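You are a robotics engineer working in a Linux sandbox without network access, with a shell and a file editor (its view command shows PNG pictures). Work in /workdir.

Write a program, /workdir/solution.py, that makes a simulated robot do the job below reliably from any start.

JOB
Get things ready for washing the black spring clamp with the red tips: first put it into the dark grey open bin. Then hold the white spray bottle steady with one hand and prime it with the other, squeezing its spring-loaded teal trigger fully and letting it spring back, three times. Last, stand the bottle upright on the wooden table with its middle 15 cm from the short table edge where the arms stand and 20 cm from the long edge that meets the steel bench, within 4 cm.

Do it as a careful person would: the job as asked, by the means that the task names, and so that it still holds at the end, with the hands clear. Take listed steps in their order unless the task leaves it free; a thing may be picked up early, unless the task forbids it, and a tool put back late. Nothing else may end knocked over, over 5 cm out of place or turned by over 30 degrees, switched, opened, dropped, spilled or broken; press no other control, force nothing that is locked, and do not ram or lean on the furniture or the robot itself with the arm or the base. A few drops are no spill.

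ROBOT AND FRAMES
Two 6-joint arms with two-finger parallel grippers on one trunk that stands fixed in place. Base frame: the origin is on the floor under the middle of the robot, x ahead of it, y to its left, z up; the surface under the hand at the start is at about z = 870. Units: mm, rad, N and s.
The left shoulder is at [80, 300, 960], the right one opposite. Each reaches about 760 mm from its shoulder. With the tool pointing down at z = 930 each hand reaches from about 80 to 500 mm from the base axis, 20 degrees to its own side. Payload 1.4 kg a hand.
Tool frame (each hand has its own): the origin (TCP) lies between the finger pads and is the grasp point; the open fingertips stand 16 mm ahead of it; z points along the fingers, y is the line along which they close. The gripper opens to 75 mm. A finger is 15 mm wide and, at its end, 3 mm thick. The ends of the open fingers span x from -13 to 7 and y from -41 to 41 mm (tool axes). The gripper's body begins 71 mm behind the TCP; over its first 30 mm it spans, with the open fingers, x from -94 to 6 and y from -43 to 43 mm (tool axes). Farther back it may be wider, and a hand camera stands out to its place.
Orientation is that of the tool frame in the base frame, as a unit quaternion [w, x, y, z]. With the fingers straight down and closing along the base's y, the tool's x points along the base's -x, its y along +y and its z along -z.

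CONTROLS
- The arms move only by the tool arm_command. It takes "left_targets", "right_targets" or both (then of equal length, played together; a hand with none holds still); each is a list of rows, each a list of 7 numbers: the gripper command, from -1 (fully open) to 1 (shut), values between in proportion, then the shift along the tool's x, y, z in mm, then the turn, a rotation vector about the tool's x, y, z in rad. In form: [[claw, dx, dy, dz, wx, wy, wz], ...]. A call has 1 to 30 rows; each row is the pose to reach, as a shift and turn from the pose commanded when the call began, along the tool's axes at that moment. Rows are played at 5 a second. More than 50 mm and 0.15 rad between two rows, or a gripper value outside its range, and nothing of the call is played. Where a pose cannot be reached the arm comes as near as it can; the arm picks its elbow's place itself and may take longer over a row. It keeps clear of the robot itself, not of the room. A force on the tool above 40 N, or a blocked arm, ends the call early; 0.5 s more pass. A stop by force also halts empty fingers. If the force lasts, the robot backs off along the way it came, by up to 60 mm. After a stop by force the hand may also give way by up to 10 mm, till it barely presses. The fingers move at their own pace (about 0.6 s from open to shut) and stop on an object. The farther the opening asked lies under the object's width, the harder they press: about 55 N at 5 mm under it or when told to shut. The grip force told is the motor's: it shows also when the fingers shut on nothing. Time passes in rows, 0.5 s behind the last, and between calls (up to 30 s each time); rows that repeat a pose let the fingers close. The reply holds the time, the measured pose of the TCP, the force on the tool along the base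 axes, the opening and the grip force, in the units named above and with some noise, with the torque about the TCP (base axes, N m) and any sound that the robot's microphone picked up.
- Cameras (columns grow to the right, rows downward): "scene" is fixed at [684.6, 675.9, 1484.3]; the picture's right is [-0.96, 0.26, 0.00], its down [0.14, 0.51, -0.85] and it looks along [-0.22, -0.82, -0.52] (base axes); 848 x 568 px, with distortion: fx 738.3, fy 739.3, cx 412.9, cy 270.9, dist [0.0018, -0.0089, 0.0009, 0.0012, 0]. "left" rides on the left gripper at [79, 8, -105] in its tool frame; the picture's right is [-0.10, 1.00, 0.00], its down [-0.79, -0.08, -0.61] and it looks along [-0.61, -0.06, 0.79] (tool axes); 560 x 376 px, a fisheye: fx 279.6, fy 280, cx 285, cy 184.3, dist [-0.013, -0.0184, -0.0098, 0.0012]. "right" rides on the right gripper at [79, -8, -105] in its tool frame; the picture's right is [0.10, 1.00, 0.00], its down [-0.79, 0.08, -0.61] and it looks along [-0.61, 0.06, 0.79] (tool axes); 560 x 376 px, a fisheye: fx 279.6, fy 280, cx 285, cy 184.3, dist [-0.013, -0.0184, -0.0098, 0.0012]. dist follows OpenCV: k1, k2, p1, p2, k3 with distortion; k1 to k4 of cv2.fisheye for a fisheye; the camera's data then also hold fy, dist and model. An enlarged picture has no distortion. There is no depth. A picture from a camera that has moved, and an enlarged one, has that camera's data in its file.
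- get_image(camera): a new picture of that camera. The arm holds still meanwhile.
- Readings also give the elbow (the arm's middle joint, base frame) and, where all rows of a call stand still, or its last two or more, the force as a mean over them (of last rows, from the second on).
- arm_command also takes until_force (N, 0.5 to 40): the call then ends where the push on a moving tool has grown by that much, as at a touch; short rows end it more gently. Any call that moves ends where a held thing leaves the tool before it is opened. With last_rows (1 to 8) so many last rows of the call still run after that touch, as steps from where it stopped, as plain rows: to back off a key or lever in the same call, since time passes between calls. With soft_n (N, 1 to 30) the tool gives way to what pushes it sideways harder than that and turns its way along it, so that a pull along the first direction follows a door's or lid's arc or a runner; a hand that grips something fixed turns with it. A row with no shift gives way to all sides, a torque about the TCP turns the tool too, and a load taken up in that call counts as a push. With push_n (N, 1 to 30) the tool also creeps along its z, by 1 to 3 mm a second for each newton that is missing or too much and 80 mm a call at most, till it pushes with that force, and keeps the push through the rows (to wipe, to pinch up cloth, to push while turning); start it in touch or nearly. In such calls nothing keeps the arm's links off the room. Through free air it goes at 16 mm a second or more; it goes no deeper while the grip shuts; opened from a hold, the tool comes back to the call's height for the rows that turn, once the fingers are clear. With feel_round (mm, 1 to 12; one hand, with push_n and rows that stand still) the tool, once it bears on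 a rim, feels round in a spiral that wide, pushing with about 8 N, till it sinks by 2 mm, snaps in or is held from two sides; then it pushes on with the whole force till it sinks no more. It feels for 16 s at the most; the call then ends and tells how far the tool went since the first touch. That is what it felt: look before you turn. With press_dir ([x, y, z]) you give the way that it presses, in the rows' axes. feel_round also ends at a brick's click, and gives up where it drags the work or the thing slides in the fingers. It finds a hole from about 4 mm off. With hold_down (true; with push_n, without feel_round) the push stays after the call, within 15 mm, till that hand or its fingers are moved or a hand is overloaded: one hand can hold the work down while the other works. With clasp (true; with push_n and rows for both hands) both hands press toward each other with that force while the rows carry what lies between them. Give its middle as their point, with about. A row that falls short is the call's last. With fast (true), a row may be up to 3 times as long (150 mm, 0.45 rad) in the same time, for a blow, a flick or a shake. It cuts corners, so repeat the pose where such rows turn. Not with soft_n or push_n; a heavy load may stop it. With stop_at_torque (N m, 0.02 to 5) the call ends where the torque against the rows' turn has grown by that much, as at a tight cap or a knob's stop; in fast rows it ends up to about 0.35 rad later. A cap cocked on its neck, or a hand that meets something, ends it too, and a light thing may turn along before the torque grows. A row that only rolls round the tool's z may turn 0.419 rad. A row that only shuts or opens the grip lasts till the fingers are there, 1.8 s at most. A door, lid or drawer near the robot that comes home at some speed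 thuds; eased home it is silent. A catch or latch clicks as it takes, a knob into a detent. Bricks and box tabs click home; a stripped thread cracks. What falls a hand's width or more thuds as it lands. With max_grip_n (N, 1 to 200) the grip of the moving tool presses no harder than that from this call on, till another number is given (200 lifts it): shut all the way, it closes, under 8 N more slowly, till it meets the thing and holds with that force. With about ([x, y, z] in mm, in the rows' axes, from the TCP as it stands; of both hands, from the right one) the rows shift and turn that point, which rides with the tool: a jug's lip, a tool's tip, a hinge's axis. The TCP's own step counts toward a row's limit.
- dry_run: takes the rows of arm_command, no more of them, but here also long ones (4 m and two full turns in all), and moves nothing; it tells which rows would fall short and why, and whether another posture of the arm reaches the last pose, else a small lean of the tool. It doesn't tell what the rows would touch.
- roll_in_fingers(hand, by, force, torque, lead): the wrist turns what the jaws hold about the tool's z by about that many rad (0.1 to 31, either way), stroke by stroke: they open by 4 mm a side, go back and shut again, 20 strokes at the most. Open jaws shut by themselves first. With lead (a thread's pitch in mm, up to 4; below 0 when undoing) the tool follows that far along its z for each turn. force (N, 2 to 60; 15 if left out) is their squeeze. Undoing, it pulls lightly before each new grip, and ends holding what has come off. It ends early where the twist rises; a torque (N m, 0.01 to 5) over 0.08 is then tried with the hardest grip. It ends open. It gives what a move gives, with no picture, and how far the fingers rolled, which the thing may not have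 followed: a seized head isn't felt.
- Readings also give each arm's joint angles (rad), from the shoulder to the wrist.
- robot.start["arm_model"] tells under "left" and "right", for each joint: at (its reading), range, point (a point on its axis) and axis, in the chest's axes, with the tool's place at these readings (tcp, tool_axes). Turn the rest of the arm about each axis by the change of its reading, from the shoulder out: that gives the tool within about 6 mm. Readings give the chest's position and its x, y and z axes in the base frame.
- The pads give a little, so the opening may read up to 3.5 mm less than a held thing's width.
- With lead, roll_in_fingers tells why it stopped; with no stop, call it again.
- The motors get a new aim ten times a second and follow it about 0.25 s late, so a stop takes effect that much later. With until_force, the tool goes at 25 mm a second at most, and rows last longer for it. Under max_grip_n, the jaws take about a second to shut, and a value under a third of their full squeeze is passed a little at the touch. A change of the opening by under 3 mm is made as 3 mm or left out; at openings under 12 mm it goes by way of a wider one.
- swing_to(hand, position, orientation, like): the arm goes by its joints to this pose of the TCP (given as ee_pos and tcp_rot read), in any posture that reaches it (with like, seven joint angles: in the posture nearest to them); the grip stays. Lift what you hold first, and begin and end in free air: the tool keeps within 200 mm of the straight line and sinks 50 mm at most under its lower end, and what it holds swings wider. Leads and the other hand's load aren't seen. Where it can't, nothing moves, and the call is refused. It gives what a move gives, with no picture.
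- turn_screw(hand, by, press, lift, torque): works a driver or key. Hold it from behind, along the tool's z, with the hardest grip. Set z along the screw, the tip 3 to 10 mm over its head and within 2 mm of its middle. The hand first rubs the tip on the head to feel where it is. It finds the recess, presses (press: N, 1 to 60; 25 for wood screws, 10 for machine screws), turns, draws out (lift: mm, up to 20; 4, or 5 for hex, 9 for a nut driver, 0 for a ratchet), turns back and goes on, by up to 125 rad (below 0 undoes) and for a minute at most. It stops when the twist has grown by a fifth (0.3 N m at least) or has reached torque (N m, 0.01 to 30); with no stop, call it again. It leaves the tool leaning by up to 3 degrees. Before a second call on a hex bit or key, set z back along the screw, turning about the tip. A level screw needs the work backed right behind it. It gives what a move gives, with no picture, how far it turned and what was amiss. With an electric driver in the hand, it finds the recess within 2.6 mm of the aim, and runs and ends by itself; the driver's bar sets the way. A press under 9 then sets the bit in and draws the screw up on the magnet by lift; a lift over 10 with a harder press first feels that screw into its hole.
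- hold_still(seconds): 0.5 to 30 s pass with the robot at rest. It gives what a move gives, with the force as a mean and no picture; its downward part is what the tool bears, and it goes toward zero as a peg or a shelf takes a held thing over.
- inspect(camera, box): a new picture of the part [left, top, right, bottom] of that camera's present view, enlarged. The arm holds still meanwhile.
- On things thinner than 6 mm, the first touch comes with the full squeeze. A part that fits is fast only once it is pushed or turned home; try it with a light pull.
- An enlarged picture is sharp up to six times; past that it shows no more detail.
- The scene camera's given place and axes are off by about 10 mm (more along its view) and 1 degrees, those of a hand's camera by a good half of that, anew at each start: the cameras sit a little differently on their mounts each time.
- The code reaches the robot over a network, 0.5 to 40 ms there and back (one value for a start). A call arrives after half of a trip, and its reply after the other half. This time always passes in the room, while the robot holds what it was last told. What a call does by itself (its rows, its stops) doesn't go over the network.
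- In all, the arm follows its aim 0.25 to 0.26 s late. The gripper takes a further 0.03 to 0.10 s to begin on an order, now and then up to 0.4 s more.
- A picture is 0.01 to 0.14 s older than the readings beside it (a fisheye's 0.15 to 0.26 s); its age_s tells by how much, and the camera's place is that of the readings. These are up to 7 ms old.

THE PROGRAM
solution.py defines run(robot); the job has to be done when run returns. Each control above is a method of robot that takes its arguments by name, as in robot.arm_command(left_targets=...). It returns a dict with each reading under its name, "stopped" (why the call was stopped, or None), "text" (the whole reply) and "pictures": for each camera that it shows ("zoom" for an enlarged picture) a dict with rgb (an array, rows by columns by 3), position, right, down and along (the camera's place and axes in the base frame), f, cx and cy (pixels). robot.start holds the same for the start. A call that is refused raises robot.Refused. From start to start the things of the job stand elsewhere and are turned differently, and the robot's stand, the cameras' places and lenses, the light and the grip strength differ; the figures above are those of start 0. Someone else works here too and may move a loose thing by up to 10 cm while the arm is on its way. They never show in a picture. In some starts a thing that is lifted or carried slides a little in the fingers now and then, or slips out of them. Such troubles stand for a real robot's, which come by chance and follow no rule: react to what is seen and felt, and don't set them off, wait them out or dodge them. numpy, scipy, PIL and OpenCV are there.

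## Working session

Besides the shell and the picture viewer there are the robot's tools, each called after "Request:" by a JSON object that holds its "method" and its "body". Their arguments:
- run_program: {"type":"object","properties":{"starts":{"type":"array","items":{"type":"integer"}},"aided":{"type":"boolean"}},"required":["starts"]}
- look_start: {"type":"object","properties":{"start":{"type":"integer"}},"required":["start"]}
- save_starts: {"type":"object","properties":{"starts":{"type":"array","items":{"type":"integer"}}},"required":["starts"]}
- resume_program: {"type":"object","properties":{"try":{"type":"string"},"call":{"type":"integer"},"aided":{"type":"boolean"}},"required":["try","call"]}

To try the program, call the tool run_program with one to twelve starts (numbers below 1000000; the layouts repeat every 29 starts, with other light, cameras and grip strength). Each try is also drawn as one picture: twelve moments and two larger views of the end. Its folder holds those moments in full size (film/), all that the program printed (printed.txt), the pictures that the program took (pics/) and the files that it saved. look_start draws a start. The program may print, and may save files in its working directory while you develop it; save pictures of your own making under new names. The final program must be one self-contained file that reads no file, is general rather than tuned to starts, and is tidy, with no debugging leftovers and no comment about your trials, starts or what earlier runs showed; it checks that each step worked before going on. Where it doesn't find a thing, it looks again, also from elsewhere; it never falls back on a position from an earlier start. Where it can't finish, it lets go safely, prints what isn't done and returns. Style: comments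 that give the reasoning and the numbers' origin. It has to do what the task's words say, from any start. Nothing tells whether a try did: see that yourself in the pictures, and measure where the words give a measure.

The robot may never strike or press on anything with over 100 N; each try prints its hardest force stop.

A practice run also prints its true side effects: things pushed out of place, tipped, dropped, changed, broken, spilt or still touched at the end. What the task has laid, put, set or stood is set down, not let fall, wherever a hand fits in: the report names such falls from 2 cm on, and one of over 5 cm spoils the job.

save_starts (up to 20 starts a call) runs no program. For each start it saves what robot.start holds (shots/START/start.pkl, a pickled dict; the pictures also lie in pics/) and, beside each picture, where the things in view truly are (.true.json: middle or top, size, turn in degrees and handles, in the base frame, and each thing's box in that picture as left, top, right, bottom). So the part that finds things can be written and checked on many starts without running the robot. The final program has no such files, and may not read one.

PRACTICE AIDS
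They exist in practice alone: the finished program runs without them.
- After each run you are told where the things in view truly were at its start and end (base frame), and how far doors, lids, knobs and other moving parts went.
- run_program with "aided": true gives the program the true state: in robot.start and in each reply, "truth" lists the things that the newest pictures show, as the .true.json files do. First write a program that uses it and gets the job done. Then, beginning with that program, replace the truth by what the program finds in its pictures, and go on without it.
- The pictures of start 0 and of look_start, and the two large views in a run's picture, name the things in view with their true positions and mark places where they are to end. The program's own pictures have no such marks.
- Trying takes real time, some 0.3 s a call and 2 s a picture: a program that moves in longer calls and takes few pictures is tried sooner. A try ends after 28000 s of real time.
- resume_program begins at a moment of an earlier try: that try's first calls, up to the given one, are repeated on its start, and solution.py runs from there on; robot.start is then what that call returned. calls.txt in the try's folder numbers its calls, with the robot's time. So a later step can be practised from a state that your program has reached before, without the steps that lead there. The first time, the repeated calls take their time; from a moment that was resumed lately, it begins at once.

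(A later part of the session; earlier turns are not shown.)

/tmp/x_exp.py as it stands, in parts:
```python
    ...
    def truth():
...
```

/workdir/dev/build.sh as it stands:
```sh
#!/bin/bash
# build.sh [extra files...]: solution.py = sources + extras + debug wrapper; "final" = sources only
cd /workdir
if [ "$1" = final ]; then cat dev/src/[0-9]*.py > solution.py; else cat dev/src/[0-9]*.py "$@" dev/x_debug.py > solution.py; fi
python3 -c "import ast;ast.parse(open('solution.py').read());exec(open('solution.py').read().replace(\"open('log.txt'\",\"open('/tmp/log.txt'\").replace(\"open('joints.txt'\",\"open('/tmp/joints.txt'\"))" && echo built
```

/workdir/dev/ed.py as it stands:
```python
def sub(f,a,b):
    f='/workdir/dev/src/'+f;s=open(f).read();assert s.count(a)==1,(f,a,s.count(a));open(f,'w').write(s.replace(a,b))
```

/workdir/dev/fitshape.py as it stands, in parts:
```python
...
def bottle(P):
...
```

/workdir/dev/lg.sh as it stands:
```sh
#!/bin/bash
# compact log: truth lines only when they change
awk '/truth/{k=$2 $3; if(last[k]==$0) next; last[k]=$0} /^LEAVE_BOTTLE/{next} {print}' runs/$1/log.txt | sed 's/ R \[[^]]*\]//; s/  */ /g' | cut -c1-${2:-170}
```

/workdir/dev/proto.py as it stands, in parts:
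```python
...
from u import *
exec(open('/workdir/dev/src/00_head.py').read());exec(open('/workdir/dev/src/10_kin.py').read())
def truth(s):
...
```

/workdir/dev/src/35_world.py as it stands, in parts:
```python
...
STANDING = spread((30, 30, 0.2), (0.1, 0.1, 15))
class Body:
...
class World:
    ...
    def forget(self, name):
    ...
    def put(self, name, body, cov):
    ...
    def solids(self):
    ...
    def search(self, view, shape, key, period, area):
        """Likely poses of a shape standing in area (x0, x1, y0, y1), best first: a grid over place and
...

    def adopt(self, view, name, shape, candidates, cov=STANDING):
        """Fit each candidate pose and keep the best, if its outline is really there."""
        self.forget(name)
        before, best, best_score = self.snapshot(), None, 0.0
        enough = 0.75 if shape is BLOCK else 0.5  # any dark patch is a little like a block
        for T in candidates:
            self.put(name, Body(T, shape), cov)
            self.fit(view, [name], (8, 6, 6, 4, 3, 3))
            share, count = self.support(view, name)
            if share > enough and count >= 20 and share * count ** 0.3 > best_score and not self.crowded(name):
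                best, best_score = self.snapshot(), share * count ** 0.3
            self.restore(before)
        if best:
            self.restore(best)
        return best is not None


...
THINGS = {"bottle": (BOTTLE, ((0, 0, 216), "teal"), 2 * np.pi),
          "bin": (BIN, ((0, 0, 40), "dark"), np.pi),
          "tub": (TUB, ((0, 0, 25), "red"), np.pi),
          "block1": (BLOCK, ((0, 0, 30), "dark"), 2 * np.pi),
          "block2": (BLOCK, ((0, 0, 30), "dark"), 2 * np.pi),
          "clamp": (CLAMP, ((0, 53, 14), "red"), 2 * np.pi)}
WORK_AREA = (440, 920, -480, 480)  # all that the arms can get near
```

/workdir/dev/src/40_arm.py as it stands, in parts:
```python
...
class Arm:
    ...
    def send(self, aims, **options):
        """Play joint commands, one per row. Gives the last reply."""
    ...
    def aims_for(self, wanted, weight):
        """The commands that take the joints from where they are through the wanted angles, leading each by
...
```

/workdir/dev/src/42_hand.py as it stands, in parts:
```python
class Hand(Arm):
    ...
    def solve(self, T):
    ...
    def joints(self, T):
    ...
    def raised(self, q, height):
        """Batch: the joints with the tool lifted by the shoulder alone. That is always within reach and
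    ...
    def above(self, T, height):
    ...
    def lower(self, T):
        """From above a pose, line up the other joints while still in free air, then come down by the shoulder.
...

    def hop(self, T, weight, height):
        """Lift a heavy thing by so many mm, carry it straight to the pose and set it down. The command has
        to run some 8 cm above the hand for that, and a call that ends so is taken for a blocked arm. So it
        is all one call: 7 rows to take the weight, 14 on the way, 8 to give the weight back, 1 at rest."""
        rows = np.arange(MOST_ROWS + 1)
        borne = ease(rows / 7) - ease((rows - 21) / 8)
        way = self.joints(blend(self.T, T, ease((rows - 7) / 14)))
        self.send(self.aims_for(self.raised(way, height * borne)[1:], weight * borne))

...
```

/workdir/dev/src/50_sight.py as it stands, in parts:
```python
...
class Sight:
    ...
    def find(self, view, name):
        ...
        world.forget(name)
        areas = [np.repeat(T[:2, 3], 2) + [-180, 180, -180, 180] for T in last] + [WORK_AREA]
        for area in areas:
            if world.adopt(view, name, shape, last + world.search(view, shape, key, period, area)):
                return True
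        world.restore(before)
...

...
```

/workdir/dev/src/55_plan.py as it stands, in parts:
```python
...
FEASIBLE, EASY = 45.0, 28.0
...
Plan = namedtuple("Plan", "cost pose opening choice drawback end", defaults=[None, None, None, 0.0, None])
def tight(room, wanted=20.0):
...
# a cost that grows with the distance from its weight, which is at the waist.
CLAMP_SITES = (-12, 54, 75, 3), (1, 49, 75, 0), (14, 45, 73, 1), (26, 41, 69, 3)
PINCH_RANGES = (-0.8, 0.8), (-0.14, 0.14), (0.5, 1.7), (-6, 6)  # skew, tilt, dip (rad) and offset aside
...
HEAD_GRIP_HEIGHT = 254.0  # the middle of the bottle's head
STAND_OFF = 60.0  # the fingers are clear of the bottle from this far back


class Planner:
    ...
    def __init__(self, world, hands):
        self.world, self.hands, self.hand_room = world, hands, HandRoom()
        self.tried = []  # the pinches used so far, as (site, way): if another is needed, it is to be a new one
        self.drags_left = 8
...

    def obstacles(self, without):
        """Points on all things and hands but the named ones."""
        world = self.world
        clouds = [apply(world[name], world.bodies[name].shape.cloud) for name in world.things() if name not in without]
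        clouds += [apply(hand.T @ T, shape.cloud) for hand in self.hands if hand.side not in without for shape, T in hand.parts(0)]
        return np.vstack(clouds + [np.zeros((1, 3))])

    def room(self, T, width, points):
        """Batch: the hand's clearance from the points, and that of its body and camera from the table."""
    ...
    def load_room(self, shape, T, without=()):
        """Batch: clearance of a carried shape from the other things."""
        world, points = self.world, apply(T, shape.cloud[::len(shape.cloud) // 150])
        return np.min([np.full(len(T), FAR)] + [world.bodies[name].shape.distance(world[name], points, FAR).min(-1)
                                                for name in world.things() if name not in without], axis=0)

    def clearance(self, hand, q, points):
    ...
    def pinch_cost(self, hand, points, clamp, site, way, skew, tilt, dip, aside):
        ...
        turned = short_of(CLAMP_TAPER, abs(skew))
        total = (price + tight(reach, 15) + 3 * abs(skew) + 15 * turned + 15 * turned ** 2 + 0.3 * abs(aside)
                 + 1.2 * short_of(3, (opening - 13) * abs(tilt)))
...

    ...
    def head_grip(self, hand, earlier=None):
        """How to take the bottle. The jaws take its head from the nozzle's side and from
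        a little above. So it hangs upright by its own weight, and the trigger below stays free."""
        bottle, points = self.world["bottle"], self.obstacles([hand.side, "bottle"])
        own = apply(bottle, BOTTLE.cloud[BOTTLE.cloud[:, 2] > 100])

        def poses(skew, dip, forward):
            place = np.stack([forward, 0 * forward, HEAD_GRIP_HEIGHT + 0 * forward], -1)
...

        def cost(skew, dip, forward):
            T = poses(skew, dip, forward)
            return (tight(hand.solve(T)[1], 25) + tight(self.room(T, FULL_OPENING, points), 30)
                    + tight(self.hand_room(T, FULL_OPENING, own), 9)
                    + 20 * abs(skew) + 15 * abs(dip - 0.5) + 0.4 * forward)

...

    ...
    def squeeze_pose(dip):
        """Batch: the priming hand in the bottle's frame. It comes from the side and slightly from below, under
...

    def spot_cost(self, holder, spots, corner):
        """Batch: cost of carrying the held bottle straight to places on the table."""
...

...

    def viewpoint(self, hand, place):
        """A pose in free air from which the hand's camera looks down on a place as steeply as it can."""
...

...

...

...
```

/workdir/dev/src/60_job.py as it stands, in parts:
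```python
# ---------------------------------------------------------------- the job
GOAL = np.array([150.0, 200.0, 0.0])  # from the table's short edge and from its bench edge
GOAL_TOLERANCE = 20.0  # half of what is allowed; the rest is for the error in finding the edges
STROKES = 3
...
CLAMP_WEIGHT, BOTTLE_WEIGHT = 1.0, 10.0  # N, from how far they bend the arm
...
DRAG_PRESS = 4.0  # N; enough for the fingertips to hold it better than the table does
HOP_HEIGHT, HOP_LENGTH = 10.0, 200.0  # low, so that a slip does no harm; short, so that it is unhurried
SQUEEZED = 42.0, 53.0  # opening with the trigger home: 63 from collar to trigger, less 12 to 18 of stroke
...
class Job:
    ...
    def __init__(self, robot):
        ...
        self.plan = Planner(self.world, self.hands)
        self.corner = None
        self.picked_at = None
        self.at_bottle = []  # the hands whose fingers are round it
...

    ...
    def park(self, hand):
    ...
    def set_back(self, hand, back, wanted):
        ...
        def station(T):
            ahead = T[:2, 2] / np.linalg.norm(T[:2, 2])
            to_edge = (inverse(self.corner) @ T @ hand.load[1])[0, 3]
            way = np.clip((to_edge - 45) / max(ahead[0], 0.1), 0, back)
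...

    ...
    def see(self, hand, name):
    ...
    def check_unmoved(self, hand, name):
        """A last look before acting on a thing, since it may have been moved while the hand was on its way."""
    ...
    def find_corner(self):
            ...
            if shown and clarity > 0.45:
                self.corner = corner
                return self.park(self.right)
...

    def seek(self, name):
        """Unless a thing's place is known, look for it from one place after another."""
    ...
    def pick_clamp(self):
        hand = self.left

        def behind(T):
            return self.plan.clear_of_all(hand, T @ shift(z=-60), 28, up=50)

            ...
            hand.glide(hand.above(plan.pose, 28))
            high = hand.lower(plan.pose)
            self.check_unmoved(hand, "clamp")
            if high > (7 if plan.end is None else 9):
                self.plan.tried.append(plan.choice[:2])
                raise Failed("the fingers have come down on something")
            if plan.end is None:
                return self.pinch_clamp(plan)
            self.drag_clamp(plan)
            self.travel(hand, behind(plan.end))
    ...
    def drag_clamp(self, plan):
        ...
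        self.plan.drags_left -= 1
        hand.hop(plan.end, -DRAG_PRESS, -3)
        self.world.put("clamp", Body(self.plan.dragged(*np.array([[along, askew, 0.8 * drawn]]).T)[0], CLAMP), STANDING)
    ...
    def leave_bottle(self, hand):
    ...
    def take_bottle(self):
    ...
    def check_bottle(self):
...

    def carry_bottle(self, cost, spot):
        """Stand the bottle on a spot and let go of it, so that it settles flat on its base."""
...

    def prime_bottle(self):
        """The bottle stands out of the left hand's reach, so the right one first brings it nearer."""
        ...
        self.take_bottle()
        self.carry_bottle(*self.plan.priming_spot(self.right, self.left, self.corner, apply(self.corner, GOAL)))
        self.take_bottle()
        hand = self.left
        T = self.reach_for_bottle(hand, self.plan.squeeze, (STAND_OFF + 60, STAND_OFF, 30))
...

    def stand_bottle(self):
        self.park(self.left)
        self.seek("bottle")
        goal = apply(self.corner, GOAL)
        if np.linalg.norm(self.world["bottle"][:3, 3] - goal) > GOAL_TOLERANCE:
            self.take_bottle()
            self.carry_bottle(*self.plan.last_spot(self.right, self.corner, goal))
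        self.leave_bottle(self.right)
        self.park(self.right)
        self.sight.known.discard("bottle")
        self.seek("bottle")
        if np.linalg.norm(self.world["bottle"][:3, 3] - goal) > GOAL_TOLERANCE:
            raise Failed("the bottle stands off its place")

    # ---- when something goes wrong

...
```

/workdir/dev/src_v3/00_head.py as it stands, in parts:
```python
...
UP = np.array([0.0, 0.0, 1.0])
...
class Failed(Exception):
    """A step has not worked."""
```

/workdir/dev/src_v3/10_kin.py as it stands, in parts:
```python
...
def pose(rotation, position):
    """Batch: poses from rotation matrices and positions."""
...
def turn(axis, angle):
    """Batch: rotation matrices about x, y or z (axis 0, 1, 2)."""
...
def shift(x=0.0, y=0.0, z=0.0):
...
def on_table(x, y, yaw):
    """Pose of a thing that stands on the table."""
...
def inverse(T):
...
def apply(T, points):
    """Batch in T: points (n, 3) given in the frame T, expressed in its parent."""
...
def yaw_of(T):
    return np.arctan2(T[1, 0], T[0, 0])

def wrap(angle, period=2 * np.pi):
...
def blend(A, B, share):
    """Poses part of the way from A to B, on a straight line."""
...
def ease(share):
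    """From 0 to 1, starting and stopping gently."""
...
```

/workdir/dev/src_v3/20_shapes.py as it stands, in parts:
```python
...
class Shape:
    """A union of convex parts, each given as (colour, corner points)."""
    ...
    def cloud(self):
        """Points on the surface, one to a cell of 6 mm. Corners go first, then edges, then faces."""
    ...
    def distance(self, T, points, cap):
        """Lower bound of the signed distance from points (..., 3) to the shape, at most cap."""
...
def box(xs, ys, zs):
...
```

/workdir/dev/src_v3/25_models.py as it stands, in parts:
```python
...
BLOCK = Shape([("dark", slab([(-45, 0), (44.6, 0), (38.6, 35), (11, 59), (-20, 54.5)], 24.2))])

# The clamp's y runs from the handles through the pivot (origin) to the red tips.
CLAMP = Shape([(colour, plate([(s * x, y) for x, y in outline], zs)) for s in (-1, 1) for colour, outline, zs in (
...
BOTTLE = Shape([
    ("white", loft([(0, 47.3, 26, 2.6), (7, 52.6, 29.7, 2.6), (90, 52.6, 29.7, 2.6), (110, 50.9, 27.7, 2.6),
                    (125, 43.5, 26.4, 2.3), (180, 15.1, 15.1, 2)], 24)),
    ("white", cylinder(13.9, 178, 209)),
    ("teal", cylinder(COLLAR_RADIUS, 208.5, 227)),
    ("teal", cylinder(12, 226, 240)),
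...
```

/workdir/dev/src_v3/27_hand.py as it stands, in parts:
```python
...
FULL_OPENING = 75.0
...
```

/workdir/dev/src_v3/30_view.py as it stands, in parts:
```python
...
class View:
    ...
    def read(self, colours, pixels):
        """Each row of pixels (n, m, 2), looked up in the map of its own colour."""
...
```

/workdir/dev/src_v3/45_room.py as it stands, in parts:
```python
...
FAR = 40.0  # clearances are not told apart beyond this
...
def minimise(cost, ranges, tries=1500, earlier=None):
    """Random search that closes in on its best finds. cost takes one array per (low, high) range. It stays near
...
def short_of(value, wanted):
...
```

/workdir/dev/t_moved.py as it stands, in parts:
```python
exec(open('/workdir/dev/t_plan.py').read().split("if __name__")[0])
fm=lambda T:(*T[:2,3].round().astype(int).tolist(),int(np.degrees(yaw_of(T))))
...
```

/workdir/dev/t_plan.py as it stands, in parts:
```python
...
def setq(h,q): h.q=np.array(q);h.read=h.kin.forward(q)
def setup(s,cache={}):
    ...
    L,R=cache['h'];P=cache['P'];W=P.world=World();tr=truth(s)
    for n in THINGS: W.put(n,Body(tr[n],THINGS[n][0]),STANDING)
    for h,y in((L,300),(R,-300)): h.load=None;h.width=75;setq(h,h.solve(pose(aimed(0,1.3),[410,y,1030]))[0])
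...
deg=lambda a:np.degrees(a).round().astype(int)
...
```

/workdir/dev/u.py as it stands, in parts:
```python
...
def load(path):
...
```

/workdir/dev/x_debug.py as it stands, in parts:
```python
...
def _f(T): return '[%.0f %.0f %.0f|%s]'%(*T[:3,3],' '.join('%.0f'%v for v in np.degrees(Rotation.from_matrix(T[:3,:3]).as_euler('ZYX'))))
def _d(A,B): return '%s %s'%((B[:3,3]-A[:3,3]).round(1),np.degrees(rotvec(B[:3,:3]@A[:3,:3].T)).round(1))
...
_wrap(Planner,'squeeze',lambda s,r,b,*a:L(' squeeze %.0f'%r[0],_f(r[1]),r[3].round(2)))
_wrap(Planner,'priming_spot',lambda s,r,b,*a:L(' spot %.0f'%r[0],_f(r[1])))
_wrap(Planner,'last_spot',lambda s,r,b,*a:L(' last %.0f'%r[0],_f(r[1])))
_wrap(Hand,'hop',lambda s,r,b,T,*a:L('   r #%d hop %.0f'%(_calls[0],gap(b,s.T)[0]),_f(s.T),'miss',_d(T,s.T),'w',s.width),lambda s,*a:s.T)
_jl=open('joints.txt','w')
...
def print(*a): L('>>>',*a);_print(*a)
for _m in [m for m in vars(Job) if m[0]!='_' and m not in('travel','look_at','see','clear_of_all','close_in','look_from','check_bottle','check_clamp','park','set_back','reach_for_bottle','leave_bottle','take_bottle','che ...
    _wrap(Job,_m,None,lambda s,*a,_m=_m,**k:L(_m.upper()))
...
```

```bash
cd /workdir; python3 - <<'EOF'
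import json,glob,collections
out=collections.defaultdict(set)
for s in range(40):
    T={}
    for c in('scene','left','right'):
        for t in json.load(open(f'shots/{s}/pics/000_{c}.true.json'))['things']: T[(t['name'],str(t.get('centre',t.get('top'))))]=t
    tb=[t for t in T.values() if t['name']=='work table']
    if not tb: continue
    cx,cy=tb[0]['centre'][0]-1550,tb[0]['centre'][1]-540
    for t in T.values():
        c=t.get('centre')
        if c and c[2]>860 and c[0]-cx<900 and -300<c[1]-cy<1200 and t['name'] not in('spring clamp','parts bin','spray bottle trigger','hex nut','wood screw'):
            out[t['name'],str(t.get('size'))].add((round(c[0]-cx),round(c[1]-cy),round(c[2]),t.get('yaw')))
for k,v in out.items(): print(k,len(v),sorted(v)[:3])
EOF
```

```text
('spray bottle', '[111.0, 58.0, 270.0]') 1 [(218, 280, 1005, 0.0)]
('hold-down block', '[90.0, 50.0, 60.0]') 53 [(110, 565, 900, 10.0), (110, 583, 900, 10.0), (110, 585, 900, 10.0)]
('routing jig', '[408.0, 234.0, 50.0]') 1 [(120, 955, 895, -2.0)]
('hex key', '[26.0, 92.0, 4.0]') 1 [(369, 64, 872, 0.0)]
('parts tub', '[70.0, 90.0, 50.0]') 17 [(345, 540, 895, 3.0), (345, 556, 895, 3.0), (345, 558, 895, 3.0)]
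```

View /workdir/runs/039_start53/ov21.jpg

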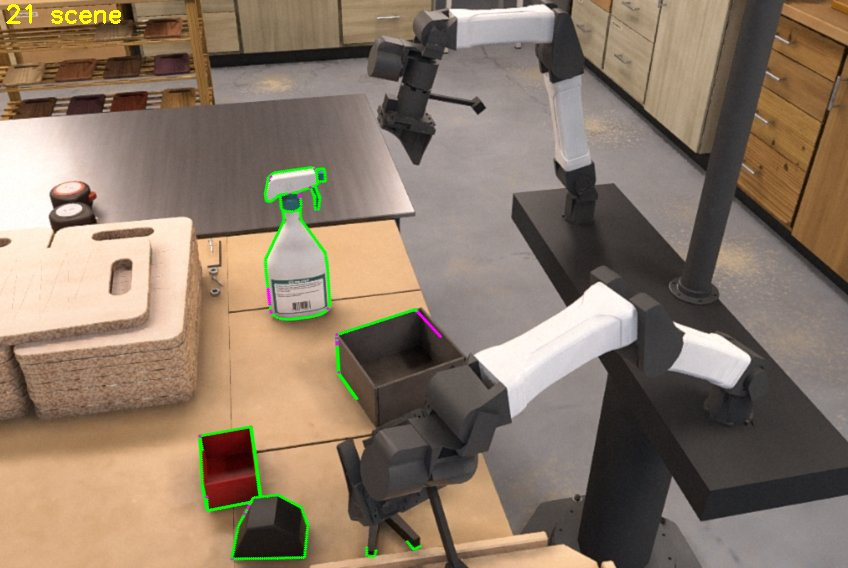

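```bash
cd /workdir; cat > /tmp/e5.py <<'EOF'
exec(open('/workdir/dev/ed.py').read())
sub('25_models.py','''# The clamp's y runs from''','''# The jig and the stack of boards have the table's colour and so no outline to go by. They only bound the free
# part of the table; this is the room they take up from its corner, with 10 mm to spare.
CLUTTER = Shape([("wood", box((-90, 335), (822, 1000), (0, 52))), ("wood", box((380, 440), (20, 470), (0, 128)))])

# The clamp's y runs from''')
sub('55_plan.py','''        self.tried = []  #''','''        self.corner = None  # the table's pose, once it is measured
        self.tried = []  #''')
sub('55_plan.py','''    def obstacles(self, without):
        """Points on all things and hands but the named ones."""
        world = self.world
        clouds = [apply(world[name], world.bodies[name].shape.cloud) for name in world.things() if name not in without]
''','''    def solids(self, without):
        """What stands on the table, but for the named things, as (shape, pose)."""
        things = [(self.world.bodies[name].shape, self.world[name]) for name in self.world.things() if name not in without]
        return things + ([] if self.corner is None else [(CLUTTER, self.corner)])

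    def obstacles(self, without):
        """Points on all things and hands but the named ones."""
        clouds = [apply(T, shape.cloud) for shape, T in self.solids(without)]
''')
sub('55_plan.py','''        world, points = self.world, apply(T, shape.cloud[::len(shape.cloud) // 150])
        return np.min([np.full(len(T), FAR)] + [world.bodies[name].shape.distance(world[name], points, FAR).min(-1)
                                                for name in world.things() if name not in without], axis=0)
''','''        points = apply(T, shape.cloud[::len(shape.cloud) // 150])
        return np.min([other.distance(place, points, FAR).min(-1) for other, place in self.solids(without)], axis=0)
''')
sub('55_plan.py','3 * abs(skew) + 15 * turned + 15 * turned ** 2','3 * abs(skew) + 25 * turned')
sub('55_plan.py','(-12, 54, 75, 3), (1, 49, 75, 0), (14, 45, 73, 1), (26, 41, 69, 3)','(-12, 54, 75, 3), (1, 49, 75, 0), (14, 45, 73, 2.5), (26, 41, 69, 5)')
s=open('/workdir/dev/src/55_plan.py').read()
a=s.index('    def spot_cost(');b=s.index('    def viewpoint(')
s=s[:a]+'''    def on_way(self, spot, bulge, share):
        """Batch: the bottle's pose at a share of its way to a spot. The way bulges to the left by so many mm."""
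        start, share = self.world["bottle"], np.asarray(share, float)
        step, turning = spot[..., :3, 3] - start[:3, 3], wrap(yaw_of(spot) - yaw_of(start))
        left = np.cross(UP, step) / (np.linalg.norm(step, axis=-1, keepdims=True) + 1)
        place = start[:3, 3] + share[..., None] * step + (4 * share * (1 - share) * bulge)[..., None] * left
        return pose(turn(2, yaw_of(start) + share * turning), place)

    def spot(self, x, y, yaw):
        """Batch: a pose on the table, measured from its corner."""
        return self.corner @ pose(turn(2, yaw), np.stack([x, y, 0 * x], -1))

    def carry_cost(self, holder, spots, bulge):
        """Batch: the cost of carrying the held bottle to spots. It may pass close by a thing, but should stand free."""
        way = [self.on_way(spots, bulge, share) for share in np.linspace(1, 0, 6, endpoint=False)]
        rooms = [self.load_room(BOTTLE, T, ["bottle"]) for T in way]
        reach = np.min([holder.solve(T @ inverse(self.world["bottle"]) @ holder.T)[1] for T in way], axis=0)
        foot = np.min([apply(inverse(self.corner) @ T, BOTTLE.corners[0][:24])[..., :2].min((1, 2)) for T in way], axis=0)
        return (tight(reach, 15) + tight(rooms[0], 25) + 0.5 * tight(np.min(rooms, axis=0), 25) + tight(foot - 15, 25)
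                + 0.03 * abs(bulge))

    def priming_spot(self, holder, squeezer):
        """Where to stand the held bottle so that both hands reach it. None if it will do as it stands."""
        here, points = inverse(self.corner) @ self.world["bottle"], self.obstacles(["left", "right", "bottle"])

        def cost(x, y, yaw, bulge):
            spots = self.spot(x, y, yaw)
            to_goal, from_here = (np.hypot(x - place[0], y - place[1]) for place in (GOAL, here[:, 3]))
            # Well off its last place, since standing it there is a later step, but no farther than need be.
            total = self.carry_cost(holder, spots, bulge) + short_of(to_goal, 75) + 0.01 * (to_goal + from_here) + 2 * abs(yaw - np.pi)
            for back in (0, -STAND_OFF):
                T = spots @ self.squeeze_pose(-0.25) @ shift(z=back)
                total += tight(squeezer.solve(T)[1], 35) / 2 + tight(self.room(T, FULL_OPENING, points), 30) / 2
            return total

        (*spot, bulge), least = minimise(cost, ((50, 300), (50, 420), (np.pi - 0.6, np.pi + 1.2), (-80, 80)), 1000)
        if cost(*np.c_[[*here[:2, 3], yaw_of(here) % (2 * np.pi), 0]])[0] > min(least + 8, FEASIBLE):
            return Plan(least, self.spot(*spot), choice=bulge)
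        return None

    def last_spot(self, holder):
        """Where to stand the held bottle in the end: at the goal, or as near to it as other things leave room."""
        def spots(off, bearing, yaw):
            return self.spot(GOAL[0] + off * np.cos(bearing), GOAL[1] + off * np.sin(bearing), yaw)

        def cost(off, bearing, yaw, bulge):
            return self.carry_cost(holder, spots(off, bearing, yaw), bulge) + 0.3 * off + 0.03 * off ** 2 + 5 * abs(yaw - np.pi)

        (*spot, bulge), least = minimise(cost, ((0, 28), (-4, 4), (np.pi - 1.2, np.pi + 1.2), (-80, 80)), 1000)
        return Plan(least - 0.03 * spot[0] ** 2, spots(*spot), choice=bulge)

'''+s[b:]
s=s.replace('''STAND_OFF = 60.0  # the fingers are clear of the bottle from this far back
''','''STAND_OFF = 60.0  # the fingers are clear of the bottle from this far back
GOAL = np.array([150.0, 200.0, 0.0])  # from the table's short edge and from its bench edge
''')
open('/workdir/dev/src/55_plan.py','w').write(s)
sub('10_kin.py','np.arctan2(T[1, 0], T[0, 0])','np.arctan2(T[..., 1, 0], T[..., 0, 0])')
sub('42_hand.py','''    def hop(self, T, weight, height):
        """Lift a heavy thing by so many mm, carry it straight to the pose and set it down. The command has
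        to run some 8 cm above the hand for that, and a call that ends so is taken for a blocked arm. So it
        is all one call: 7 rows to take the weight, 14 on the way, 8 to give the weight back, 1 at rest."""''','''    def hop(self, way, weight, height):
        """Lift a heavy thing by so many mm, carry it and set it down; way gives the hand's poses for shares from
        0 to 1. The command has to run some 8 cm above the hand for that, and a call that ends so is taken for a
        blocked arm. So it is all one call: 7 rows to take the weight, 14 on the way, 8 to give it back, 1 at rest."""''')
sub('42_hand.py','''        way = self.joints(blend(self.T, T, ease((rows - 7) / 14)))
        self.send(self.aims_for(self.raised(way, height * borne)[1:], weight * borne))''','''        path = self.joints(way(ease((rows - 7) / 14)))
        self.send(self.aims_for(self.raised(path, height * borne)[1:], weight * borne))''')
sub('60_job.py','hand.hop(plan.end, -DRAG_PRESS, -3)','hand.hop(partial(blend, hand.T, plan.end), -DRAG_PRESS, -3)')
sub('60_job.py','''GOAL = np.array([150.0, 200.0, 0.0])  # from the table's short edge and from its bench edge
''','')
sub('60_job.py','HOP_HEIGHT, HOP_LENGTH = 10.0, 200.0  # low, so that a slip does no harm; short, so that it is unhurried','HOP_HEIGHT = 10.0  # the bottle is carried this low, so that a slip does no harm')
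sub('60_job.py','        self.corner = None\n','')
sub('60_job.py','self.corner = corner','self.plan.corner = corner')
sub('60_job.py','inverse(self.corner) @ T @ hand.load[1]','inverse(self.plan.corner) @ T @ hand.load[1]')
s=open('/workdir/dev/src/60_job.py').read()
a=s.index('    def carry_bottle(');b=s.index('    def prime_bottle(')
s=s[:a]+'''    def carry_bottle(self, plan):
        """Stand the held bottle on a spot and let go of it, so that it settles flat on its base."""
        hand, start = self.right, self.right.T
        if plan.cost > FEASIBLE:
            raise Failed("there is no room for the bottle")
        way, held = partial(self.plan.on_way, shift(*-self.drift) @ plan.pose, plan.choice), inverse(self.world["bottle"]) @ start
        try:
            hand.hop(lambda shares: way(shares) @ held, BOTTLE_WEIGHT, HOP_HEIGHT)
        finally:
            # If it slips out, it stands about as far along the way as the hand has come.
            places = way(np.linspace(0, 1, 40))
            nearest = np.argmin(np.linalg.norm((places @ held - hand.T)[:, :2, 3], axis=1))
            self.world.put("bottle", Body(places[nearest], BOTTLE), STANDING)
            self.sight.known.discard("bottle")
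        self.check_bottle()
        self.leave_bottle(hand)
        self.see(hand, "bottle")
        # It hangs a little aslant from the bent wrist and so lands off its spot, much alike each time.
        self.drift = np.clip(self.drift + 0.8 * (self.world["bottle"] - plan.pose)[:2, 3], -15, 15)

'''+s[b:]
a=s.index('    def stand_bottle(');b=s.index('    # ---- when something goes wrong')
s=s[:a]+'''    def stand_bottle(self):
        self.park(self.left)
        self.take_bottle()
        plan = self.plan.last_spot(self.right)
        self.carry_bottle(plan)
        self.park(self.right)
        self.sight.known.discard("bottle")
        self.seek("bottle")
        off, meant = (np.linalg.norm(apply(inverse(self.plan.corner), T[:3, 3]) - GOAL) for T in (self.world["bottle"], plan.pose))
        if off > max(GOAL_TOLERANCE, meant + 5):
            raise Failed("the bottle stands off its place")

'''+s[b:]
open('/workdir/dev/src/60_job.py','w').write(s)
sub('60_job.py','''        self.carry_bottle(*self.plan.priming_spot(self.right, self.left, self.corner, apply(self.corner, GOAL)))
        self.take_bottle()
''','''        plan = self.plan.priming_spot(self.right, self.left)
        if plan:
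            self.carry_bottle(plan)
            self.take_bottle()
''')
sub('60_job.py','''            high = hand.lower(plan.pose)
            self.check_unmoved(hand, "clamp")
            if high > (7 if plan.end is None else 9):
                self.plan.tried.append(plan.choice[:2])
                raise Failed("the fingers have come down on something")
''','''            self.plan.tried.append(plan.choice[:2])
            if hand.lower(plan.pose) > (7 if plan.end is None else 9):
                raise Failed("the hand has come down on something")
            self.check_unmoved(hand, "clamp")
''')
sub('60_job.py','''        hand = self.left
        self.plan.tried.append(plan.choice[:2])
''','''        hand = self.left
''')
# a thing that had a place is believed elsewhere only on strong evidence
sub('50_sight.py','''        areas = [np.repeat(T[:2, 3], 2) + [-180, 180, -180, 180] for T in last] + [WORK_AREA]
        for area in areas:
            if world.adopt(view, name, shape, last + world.search(view, shape, key, period, area)):
''','''        # More of the outline has to be there for a block, as any dark patch is a little like one, and for a far jump.
        enough = 0.75 if shape is BLOCK else 0.5
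        areas = [(np.repeat(T[:2, 3], 2) + [-180, 180, -180, 180], enough) for T in last] + [(WORK_AREA, 0.75 if last else enough)]
        for area, share in areas:
            if world.adopt(view, name, shape, last + world.search(view, shape, key, period, area), share):
''')
sub('35_world.py','''    def adopt(self, view, name, shape, candidates, cov=STANDING):
        """Fit each candidate pose and keep the best, if its outline is really there."""''','''    def adopt(self, view, name, shape, candidates, enough):
        """Fit each candidate pose and keep the best, if a big enough share of its outline is really there."""''')
sub('35_world.py','''        enough = 0.75 if shape is BLOCK else 0.5  # any dark patch is a little like a block
''','')
sub('35_world.py','self.put(name, Body(T, shape), cov)','self.put(name, Body(T, shape), STANDING)')
EOF
python3 /tmp/e5.py
python3 - <<'EOF'
s=open('/workdir/dev/x_debug.py').read()
s=s.replace("L(' spot %.0f'%r[0],_f(r[1])))","L(' spot %.0f'%r[0],_f(r[1]),round(r.choice)) if r else L(' spot here'))").replace("L(' last %.0f'%r[0],_f(r[1])))","L(' last %.0f'%r[0],_f(r[1]),round(r.choice)))").replace("'miss',_d(T,s.T),'w',s.width),lambda s,*a:s.T)","'w',s.width),lambda s,*a:s.T)").replace("'check_unmoved',","'check_unmoved','seek',")
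open('/workdir/dev/x_debug.py','w').write(s)
s=open('/workdir/dev/t_plan.py').read()
s=s.replace("    for n in THINGS: W.put","    P.corner=tr['table'];P.tried=[]\n    for n in THINGS: W.put");open('/workdir/dev/t_plan.py','w').write(s)
EOF
dev/build.sh; cat > dev/t_look.py <<'EOF'
exec(open('/workdir/dev/t_plan.py').read().split("if __name__")[0])
rng=np.random.default_rng(1)
def trial(s,bin_=None):
    L,R,P,W,tr=setup(s);o=f'{s:2d} '
    if bin_ is not None: W.bodies['bin'].T=bin_;o+=f'bin {(bin_-tr["table"])[:2,3].round()} '
    W.forget('clamp');p=P.head_grip(R);setq(R,R.solve(p.pose)[0]);R.width=22;t=time.time()
    p=P.priming_spot(R,L)
    if p:
        S=p.pose;o+=f'spot {p.cost:.0f} {(S-tr["table"])[:2,3].round()} {deg(wrap(yaw_of(S)-np.pi))} b{p.choice:.0f} rL {L.solve(S@P.squeeze_pose(-.2))[1]:.0f} '
        W.bodies['bottle'].T=S;p=P.head_grip(R);setq(R,R.solve(p.pose)[0])
    p=P.last_spot(R);S=p.pose;o+=f'| last {p.cost:.0f} off {np.linalg.norm((S-tr["table"])[:3,3]-GOAL):.0f} {deg(wrap(yaw_of(S)-np.pi))} b{p.choice:.0f} room {P.load_room(BOTTLE,S[None],["bottle"])[0]:.0f} {time.time()-t:.0f}s'
    print(o,flush=True)
for s in (0,10,14,20,24): trial(s)
trial(10,on_table(520,-62,np.radians(92)))
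for s in (0,10,12,27,1,4):
    tr=truth(s);d=tr['table'][:3,3]+GOAL-tr['bin'][:3,3];trial(s,shift(*(d/np.linalg.norm(d)*80)[:2])@tr['bin'])
EOF
OMP_NUM_THREADS=1 python3 dev/t_look.py
```

```text
built
 0 spot 4 [ 95. 254.] 57 b0 rL 70 | last 0 off 0 0 b0 room 40 2s
10 spot 5 [134. 126.] 43 b16 rL 34 | last 0 off 0 0 b-0 room 40 2s
14 spot 4 [ 87. 157.] 41 b-0 rL 47 | last 13 off 27 16 b-1 room 40 2s
20 spot 4 [ 83. 235.] 45 b-0 rL 41 | last 0 off 0 0 b-0 room 40 2s
24 spot 2 [209. 260.] 26 b0 rL 37 | last 0 off 0 0 b0 room 40 2s
10 bin [ 70. 288.] spot 2 [222. 315.] 21 b-0 rL 35 | last 20 off 17 35 b43 room 7 3s
 0 bin [ 93. 356.] spot 6 [ 75. 202.] 60 b55 rL 36 | last 0 off 0 0 b-0 room 40 2s
10 bin [109. 289.] spot 11 [120. 126.] 58 b80 rL 33 | last 17 off 20 2 b1 room 7 3s
12 bin [ 98. 348.] spot 6 [ 95. 146.] 41 b65 rL 39 | last 0 off 0 0 b0 room 29 2s
27 bin [104. 351.] spot 5 [ 86. 147.] 31 b51 rL 45 | last 0 off 0 0 b-0 room 40 2s
 1 bin [166. 339.] spot 11 [ 88. 135.] 26 b80 rL 33 | last 0 off 0 0 b-0 room 35 2s
 4 bin [204. 403.] spot 3 [ 90. 154.] 2 b-0 rL 39 | last 0 off 0 0 b-0 room 40 2s
```

```bash
cd /workdir; cat > /tmp/e6.py <<'EOF'
exec(open('/workdir/dev/ed.py').read())
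sub('55_plan.py','''        own = apply(bottle, BOTTLE.cloud[BOTTLE.cloud[:, 2] > 100])
''','''        own = apply(bottle, BOTTLE.cloud[BOTTLE.cloud[:, 2] > 100])
        to_goal = self.spot(*GOAL[:2], np.pi) @ inverse(bottle)  # the same grip is to reach that far
''')
sub('55_plan.py','''            return (tight(hand.solve(T)[1], 25) + tight(self.room(T, FULL_OPENING, points), 30)
                    + tight(self.hand_room(T, FULL_OPENING, own), 9)
''','''            return (tight(hand.solve(T)[1], 25) + tight(hand.solve(to_goal @ T)[1], 15)
                    + tight(self.room(T, FULL_OPENING, points), 30) + tight(self.hand_room(T, FULL_OPENING, own), 9)
''')
sub('55_plan.py','''        """How to take the bottle. The jaws take its head from the nozzle's side and from
        a little above. So it hangs upright by its own weight, and the trigger below stays free."""''','''        """How to take the bottle. The jaws take its head from the nozzle's side and from a little above. So it
        hangs upright by its own weight, and the trigger below stays free."""''')
EOF
python3 /tmp/e6.py; sed -i 's/W.bodies\[.bottle.\].T=S;p=P.head_grip(R);setq(R,R.solve(p.pose)\[0\])/W.bodies["bottle"].T=S;p=P.head_grip(R);setq(R,R.solve(p.pose)[0]);q=P.squeeze(L);o+=f"grip {p.cost:.0f} {deg(p.choice[:2])} sq {q.cost:.0f} "/' dev/t_look.py; sed -i 's/^for s in (0,10,14,20,24): trial(s)/for s in (0,9,14,20,24): trial(s)\nsys.exit()/' dev/t_look.py; OMP_NUM_THREADS=1 python3 dev/t_look.py; dev/build.sh; OMP_NUM_THREADS=1 timeout 550 python3 dev/t_drag.py 24 5 11 14
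```

```text
 0 spot 4 [ 95. 254.] 57 b0 rL 70 grip 0 [ 0 29] sq 0 | last 0 off 0 0 b0 room 40 2s
 9 spot 4 [ 87. 243.] 39 b2 rL 76 grip 0 [ 0 29] sq 0 | last 0 off 0 0 b-0 room 40 2s
14 spot 4 [ 87. 157.] 41 b-0 rL 47 grip 4 [ 0 13] sq 0 | last 0 off 0 0 b0 room 40 3s
20 spot 4 [ 83. 235.] 45 b-0 rL 41 grip 0 [ 0 29] sq 0 | last 0 off 0 0 b0 room 40 2s
24 spot 2 [209. 260.] 26 b0 rL 37 grip 2 [ 0 20] sq 0 | last 0 off 0 0 b0 room 40 2s
built
24
   (692, 261, 170) pinch 40 (1, 1) [46  8 39] room 24 3s
     drag along -45 askew -76 len 52 drawn 52 cost 1+19 [ 11  58 -92] [-1  8] 47s
   (662, 257, -173) pinch 17 (1, 1) [21  6 38] room 14 3s
5
   (697, 165, 166) pinch 43 (1, 1) [46  8 38] room 14 2s
     drag along 32 askew -129 len 87 drawn 87 cost 1+14 [   6   57 -102] [-3 12] 29s
   (662, 219, 145) pinch 9 (1, -1) [-18  -3  46] room 11 2s
11
   (764, 270, 80) pinch 20 (3, -1) [-6 -2 38] room 3 1s
14
   (806, 223, -3) pinch 839 (0, -1) [46  8 29] room 34 0s
     drag along 35 askew 45 len 150 drawn 30 cost 19+41 [ 3 24 88] [10  2] 11s
   (793, 242, 2) pinch 542 (1, -1) [46  8 29] room 38 0s
     drag along 29 askew 118 len 114 drawn 30 cost 30+32 [ 7 28 78] [4 5] 16s
   (774, 229, 9) pinch 190 (2, -1) [46  6 29] room 40 0s
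     drag along 26 askew 90 len 53 drawn 47 cost 44+67 [-5 35 59] [-2 12] 15s
   (740, 224, 21) pinch 48 (1, -1) [43  8 40] room 3 1s
     drag along 25 askew 142 len 36 drawn 34 cost 16+45 [ 19  49 -70] [-4  2] 24s
   (733, 197, 26) pinch 39 (3, -1) [29  8 42] room 18 1s
     drag along 6 askew 57 len 48 drawn 48 cost 5+23 [ 25  45 -70] [7 1] 33s
   (693, 201, 28) pinch 24 (1, -1) [ 7  8 40] room 7 1s
14 [-8, 0, 5, 0, -0.04, 0] 0
   (806, 223, -3) pinch 963 (0, -1) [46  8 29] room 34 0s
     drag along 32 askew 45 len 149 drawn 40 cost 30+57 [ 3 20 87] [11  6] 9s
   (788, 248, 4) pinch 572 (1, -1) [46  8 29] room 38 0s
     drag along 32 askew 120 len 110 drawn 30 cost 73+38 [10 25 82] [4 5] 13s
14 [0, 0, -5, 0, 0.05, 0] 5
   (811, 220, -3) pinch 881 (0, -1) [46  8 29] room 34 0s
     drag along 38 askew 45 len 150 drawn 32 cost 23+43 [ 4 22 90] [11  3] 11s
   (797, 241, 3) pinch 561 (1, -1) [46  8 29] room 35 0s
     drag along 32 askew 118 len 113 drawn 31 cost 72+35 [ 7 26 80] [5 3] 13s
14 [0, 0, 0, 0, 0, 0] 10
   (816, 218, -3) pinch 970 (0, -1) [46  8 29] room 34 0s
     drag along 40 askew 45 len 150 drawn 30 cost 36+49 [ 5 20 92] [10  3] 9s
   (803, 237, 3) pinch 671 (1, -1) [46  8 29] room 34 0s
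     drag along 25 askew 119 len 112 drawn 112 cost 114+40 [ 4 24 85] [-25  -9] 12s
```

Request:
{"method": "run_program", "body": {"starts": [39,53,43], "aided": true}}

```text
start 39: the program ran to its end; ended at 211 s after 87 calls; force stops 0; side effects: none; picture: runs/040_start39/film.png
truly, at the start (base frame, mm): spring clamp middle [684.0, 140.0, 879.0], turned 7.0 degrees; parts bin middle [525.0, 12.0, 910.0], turned 92.0 degrees; spray bottle middle [668.0, -70.0, 1005.0], turned 0.0 degrees; spray bottle trigger middle [631.0, -70.0, 1095.0], turned to -0.0 degrees (shut 0.0, open 20.0); work table middle [2000.0, 190.0, 435.0], turned 0.0 degrees; hold-down block middle [569.0, 236.0, 900.0], turned 10.0 degrees; hold-down block middle [750.0, 316.0, 900.0], turned 170.0 degrees; routing jig middle [570.0, 605.0, 895.0], turned -2.0 degrees; parts tub middle [795.0, 206.0, 895.0], turned 3.0 degrees; hex nut middle [820.0, -220.0, 874.0], turned 20.0 degrees; wood screw middle [812.0, -185.0, 873.0], turned 30.0 degrees; hex nut middle [817.0, -150.0, 874.0], turned 0.0 degrees
truly, at the end (base frame, mm): spring clamp middle [534.0, 28.0, 883.0], turned 7.0 degrees; parts bin middle [525.0, 23.0, 910.0], turned 87.0 degrees; spray bottle middle [598.0, -151.0, 1005.0], turned 3.0 degrees; spray bottle trigger middle [561.0, -153.0, 1095.0], turned to -0.0 degrees (shut 0.0, open 20.0); work table middle [2000.0, 190.0, 435.0], turned 0.0 degrees; hold-down block middle [569.0, 236.0, 900.0], turned 10.0 degrees; hold-down block middle [750.0, 316.0, 900.0], turned 170.0 degrees; routing jig middle [570.0, 605.0, 895.0], turned -2.0 degrees; parts tub middle [795.0, 206.0, 895.0], turned 3.0 degrees; hex key middle [819.0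, -286.0, 872.0], turned 0.0 degrees; hex nut middle [820.0, -220.0, 874.0], turned 20.0 degrees
truly, parts that move: spray bottle trigger turns from 0 (shut) to 20 (open) degrees: -0 at the start, -0 to 20 on the way, -0 at the end
Done: the clamp is in the bin, and the bottle is primed and stands in its place.

start 53: the program ran to its end; ended at 344 s after 112 calls; force stops 0; side effects: none; picture: runs/040_start53/film.png
truly, at the start (base frame, mm): spring clamp middle [692.0, 261.0, 879.0], turned 170.0 degrees; parts bin middle [536.0, 154.0, 910.0], turned 16.0 degrees; spray bottle middle [668.0, -70.0, 1005.0], turned 0.0 degrees; spray bottle trigger middle [631.0, -70.0, 1095.0], turned to -0.0 degrees (shut 0.0, open 20.0); work table middle [2000.0, 190.0, 435.0], turned 0.0 degrees; hold-down block middle [560.0, 320.0, 900.0], turned 10.0 degrees; routing jig middle [570.0, 605.0, 895.0], turned -2.0 degrees; hold-down block middle [750.0, 405.0, 900.0], turned 170.0 degrees; parts tub middle [795.0, 295.0, 895.0], turned 3.0 degrees; hex key middle [819.0, -286.0, 872.0], turned 0.0 degrees; wood screw middle [825.0, -310.0, 873.0], turned 4.0 degrees; hex nut middle [820.0, -220.0, 874.0], turned 20.0 degrees; wood screw middle [812.0, -185.0, 873.0], turned 30.0 degrees; hex nut middle [817.0, -150.0, 874.0], turned 0.0 degrees
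truly, at the end (base frame, mm): spring clamp middle [525.0, 144.0, 883.0], turned 151.0 degrees; parts bin middle [534.0, 158.0, 910.0], turned 16.0 degrees; spray bottle middle [590.0, -139.0, 1005.0], turned 0.0 degrees; spray bottle trigger middle [554.0, -139.0, 1095.0], turned to -0.0 degrees (shut 0.0, open 20.0); work table middle [2000.0, 190.0, 435.0], turned 0.0 degrees; hold-down block middle [554.0, 319.0, 900.0], turned 12.0 degrees; routing jig middle [570.0, 605.0, 895.0], turned -2.0 degrees; hold-down block middle [750.0, 405.0, 900.0], turned 170.0 degrees; parts tub middle [795.0, 295.0, 895.0], turned 3.0 degrees; hex key middle [819.0, -286.0, 872.0], turned 0.0 degrees; hex nut middle [820.0, -220.0, 874.0], turned 20.0 degrees; wood screw middle [812.0, -185.0, 873.0], turned 30.0 degrees; wood screw middle [825.0, -310.0, 873.0], turned 4.0 degrees
truly, parts that move: spray bottle trigger turns from 0 (shut) to 20 (open) degrees: -0 at the start, -0 to 20 on the way, -0 at the end
Done: the clamp is in the bin, and the bottle is primed and stands in its place.

start 43: the program ran to its end; ended at 822 s after 219 calls; force stops 0; side effects: none; picture: runs/040_start43/film.png
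truly, at the start (base frame, mm): spring clamp middle [806.0, 223.0, 879.0], turned -3.0 degrees; parts bin middle [613.0, 85.0, 910.0], turned -170.0 degrees; spray bottle middle [768.0, -20.0, 1005.0], turned 0.0 degrees; spray bottle trigger middle [731.0, -20.0, 1095.0], turned to -0.0 degrees (shut 0.0, open 20.0); work table middle [2100.0, 240.0, 435.0], turned 0.0 degrees; hold-down block middle [660.0, 288.0, 900.0], turned 10.0 degrees; routing jig middle [670.0, 655.0, 895.0], turned -2.0 degrees
truly, at the end (base frame, mm): spring clamp middle [707.0, 178.0, 879.0], turned 36.0 degrees; parts bin middle [611.0, 81.0, 910.0], turned -171.0 degrees; spray bottle middle [768.0, -20.0, 1005.0], turned 0.0 degrees; spray bottle trigger middle [731.0, -20.0, 1095.0], turned to -0.0 degrees (shut 0.0, open 20.0); work table middle [2100.0, 240.0, 435.0], turned 0.0 degrees; hold-down block middle [646.0, 288.0, 900.0], turned 1.0 degrees
truly, parts that move: spray bottle trigger turns from 0 (shut) to 20 (open) degrees: -0 at the start, -0 to -0 on the way, -0 at the end
Trouble: the left hand cannot get at the clamp.
Trouble: the left hand cannot get at the clamp.
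Trouble: the hand has come down on something.
Trouble: the clamp does not keep still.
Trouble: the left hand does not see the clamp.
Trouble: stopped in row 7 (left hand): the held thing left the tool; the commanded pose is now the measured one.
Trouble: the left hand does not see the clamp.
Not done: putting the clamp into the bin; priming the bottle; standing the bottle in its place.
```

```bash
cd /workdir; dev/lg.sh 040_start43 125 | grep -E "truth spring|^ drag|^ pinch|^>>>|^DRAG|^PINCH|STOPPED|grip \[ 0. 40|corner" | awk '/^ (drag|pinch)/{p=$0;next}{if(p)print p;p="";print}' | head -60
```

```text
 truth spring clamp [[806.0, 223.0, 879.0], -3.0, 0]
 corner [549 -306 870|-1 0 0] 0.56
 drag 22+0 [806 247 895|89 3 113] [779 277 897|104 3 118] along 30 askew 45 len 150 drawn 45
DRAG_CLAMP
 truth spring clamp [[786.0, 244.0, 879.0], 3.0, 0]
 drag 29+0 [785 278 896|103 7 117] [761 260 898|108 7 122] along 36 askew 121 len 115 drawn 31
DRAG_CLAMP
 truth spring clamp [[775.0, 237.0, 879.0], 10.0, 0]
 pinch 213 [769 267 888|131 60 164] (3, -1) [46. 8. 29.]
>>> Trouble: the left hand cannot get at the clamp.
 pinch 209 [769 266 888|131 60 164] (3, -1) [46. 8. 29.]
>>> Trouble: the left hand cannot get at the clamp.
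 drag 40+0 [773 263 899|103 22 127] [720 253 902|105 18 141] along 29 askew 90 len 62 drawn 56
DRAG_CLAMP
 truth spring clamp [[739.0, 236.0, 879.0], 26.0, 0]
 drag 12+0 [738 246 901|-83 13 -138] [689 184 903|-95 11 -147] along 8 askew 116 len 83 drawn 83
DRAG_CLAMP
 truth spring clamp [[696.0, 183.0, 879.0], 16.0, 0]
 pinch 36 [688 212 890|125 48 168] (3, -1) [27. 8. 42.]
>>> Trouble: the hand has come down on something.
 drag 19+38 [780 213 896|64 19 112] [635 194 901|64 15 134] along -8 askew -90 len 149 drawn 149
>>> Trouble: the clamp does not keep still.
 pinch 27 [692 213 891|123 46 168] (3, -1) [24. 8. 44.]
>>> Trouble: the left hand does not see the clamp.
 pinch 28 [688 212 891|123 45 169] (3, -1) [29. 8. 45.]
PINCH_CLAMP
 truth spring clamp [[708.0, 178.0, 880.0], 35.0, 1]
 l #185 grip [ 0. 40.] w 40.9 gf 36.1 shift [ 1.3 -0.9 -1.4] [-0.2 -0.1 -0.2]
 STOPPED stopped in row 7 (left hand): the held thing left the tool; the commanded pose is now the measured one
 truth spring clamp [[707.0, 178.0, 879.0], 36.0, 0]
>>> Trouble: stopped in row 7 (left hand): the held thing left the tool; the commanded pose is now the measured one.
 l #187 grip [ 0. 40.] w 0.0 gf 0.7 shift [0. 0. 0.1] [0. 0. 0.]
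 pinch 23 [697 204 887|133 49 175] (3, -1) [10. 3. 41.]
>>> Trouble: the left hand does not see the clamp.
>>> Not done: putting the clamp into the bin; priming the bottle; standing the bottle in its place.
```

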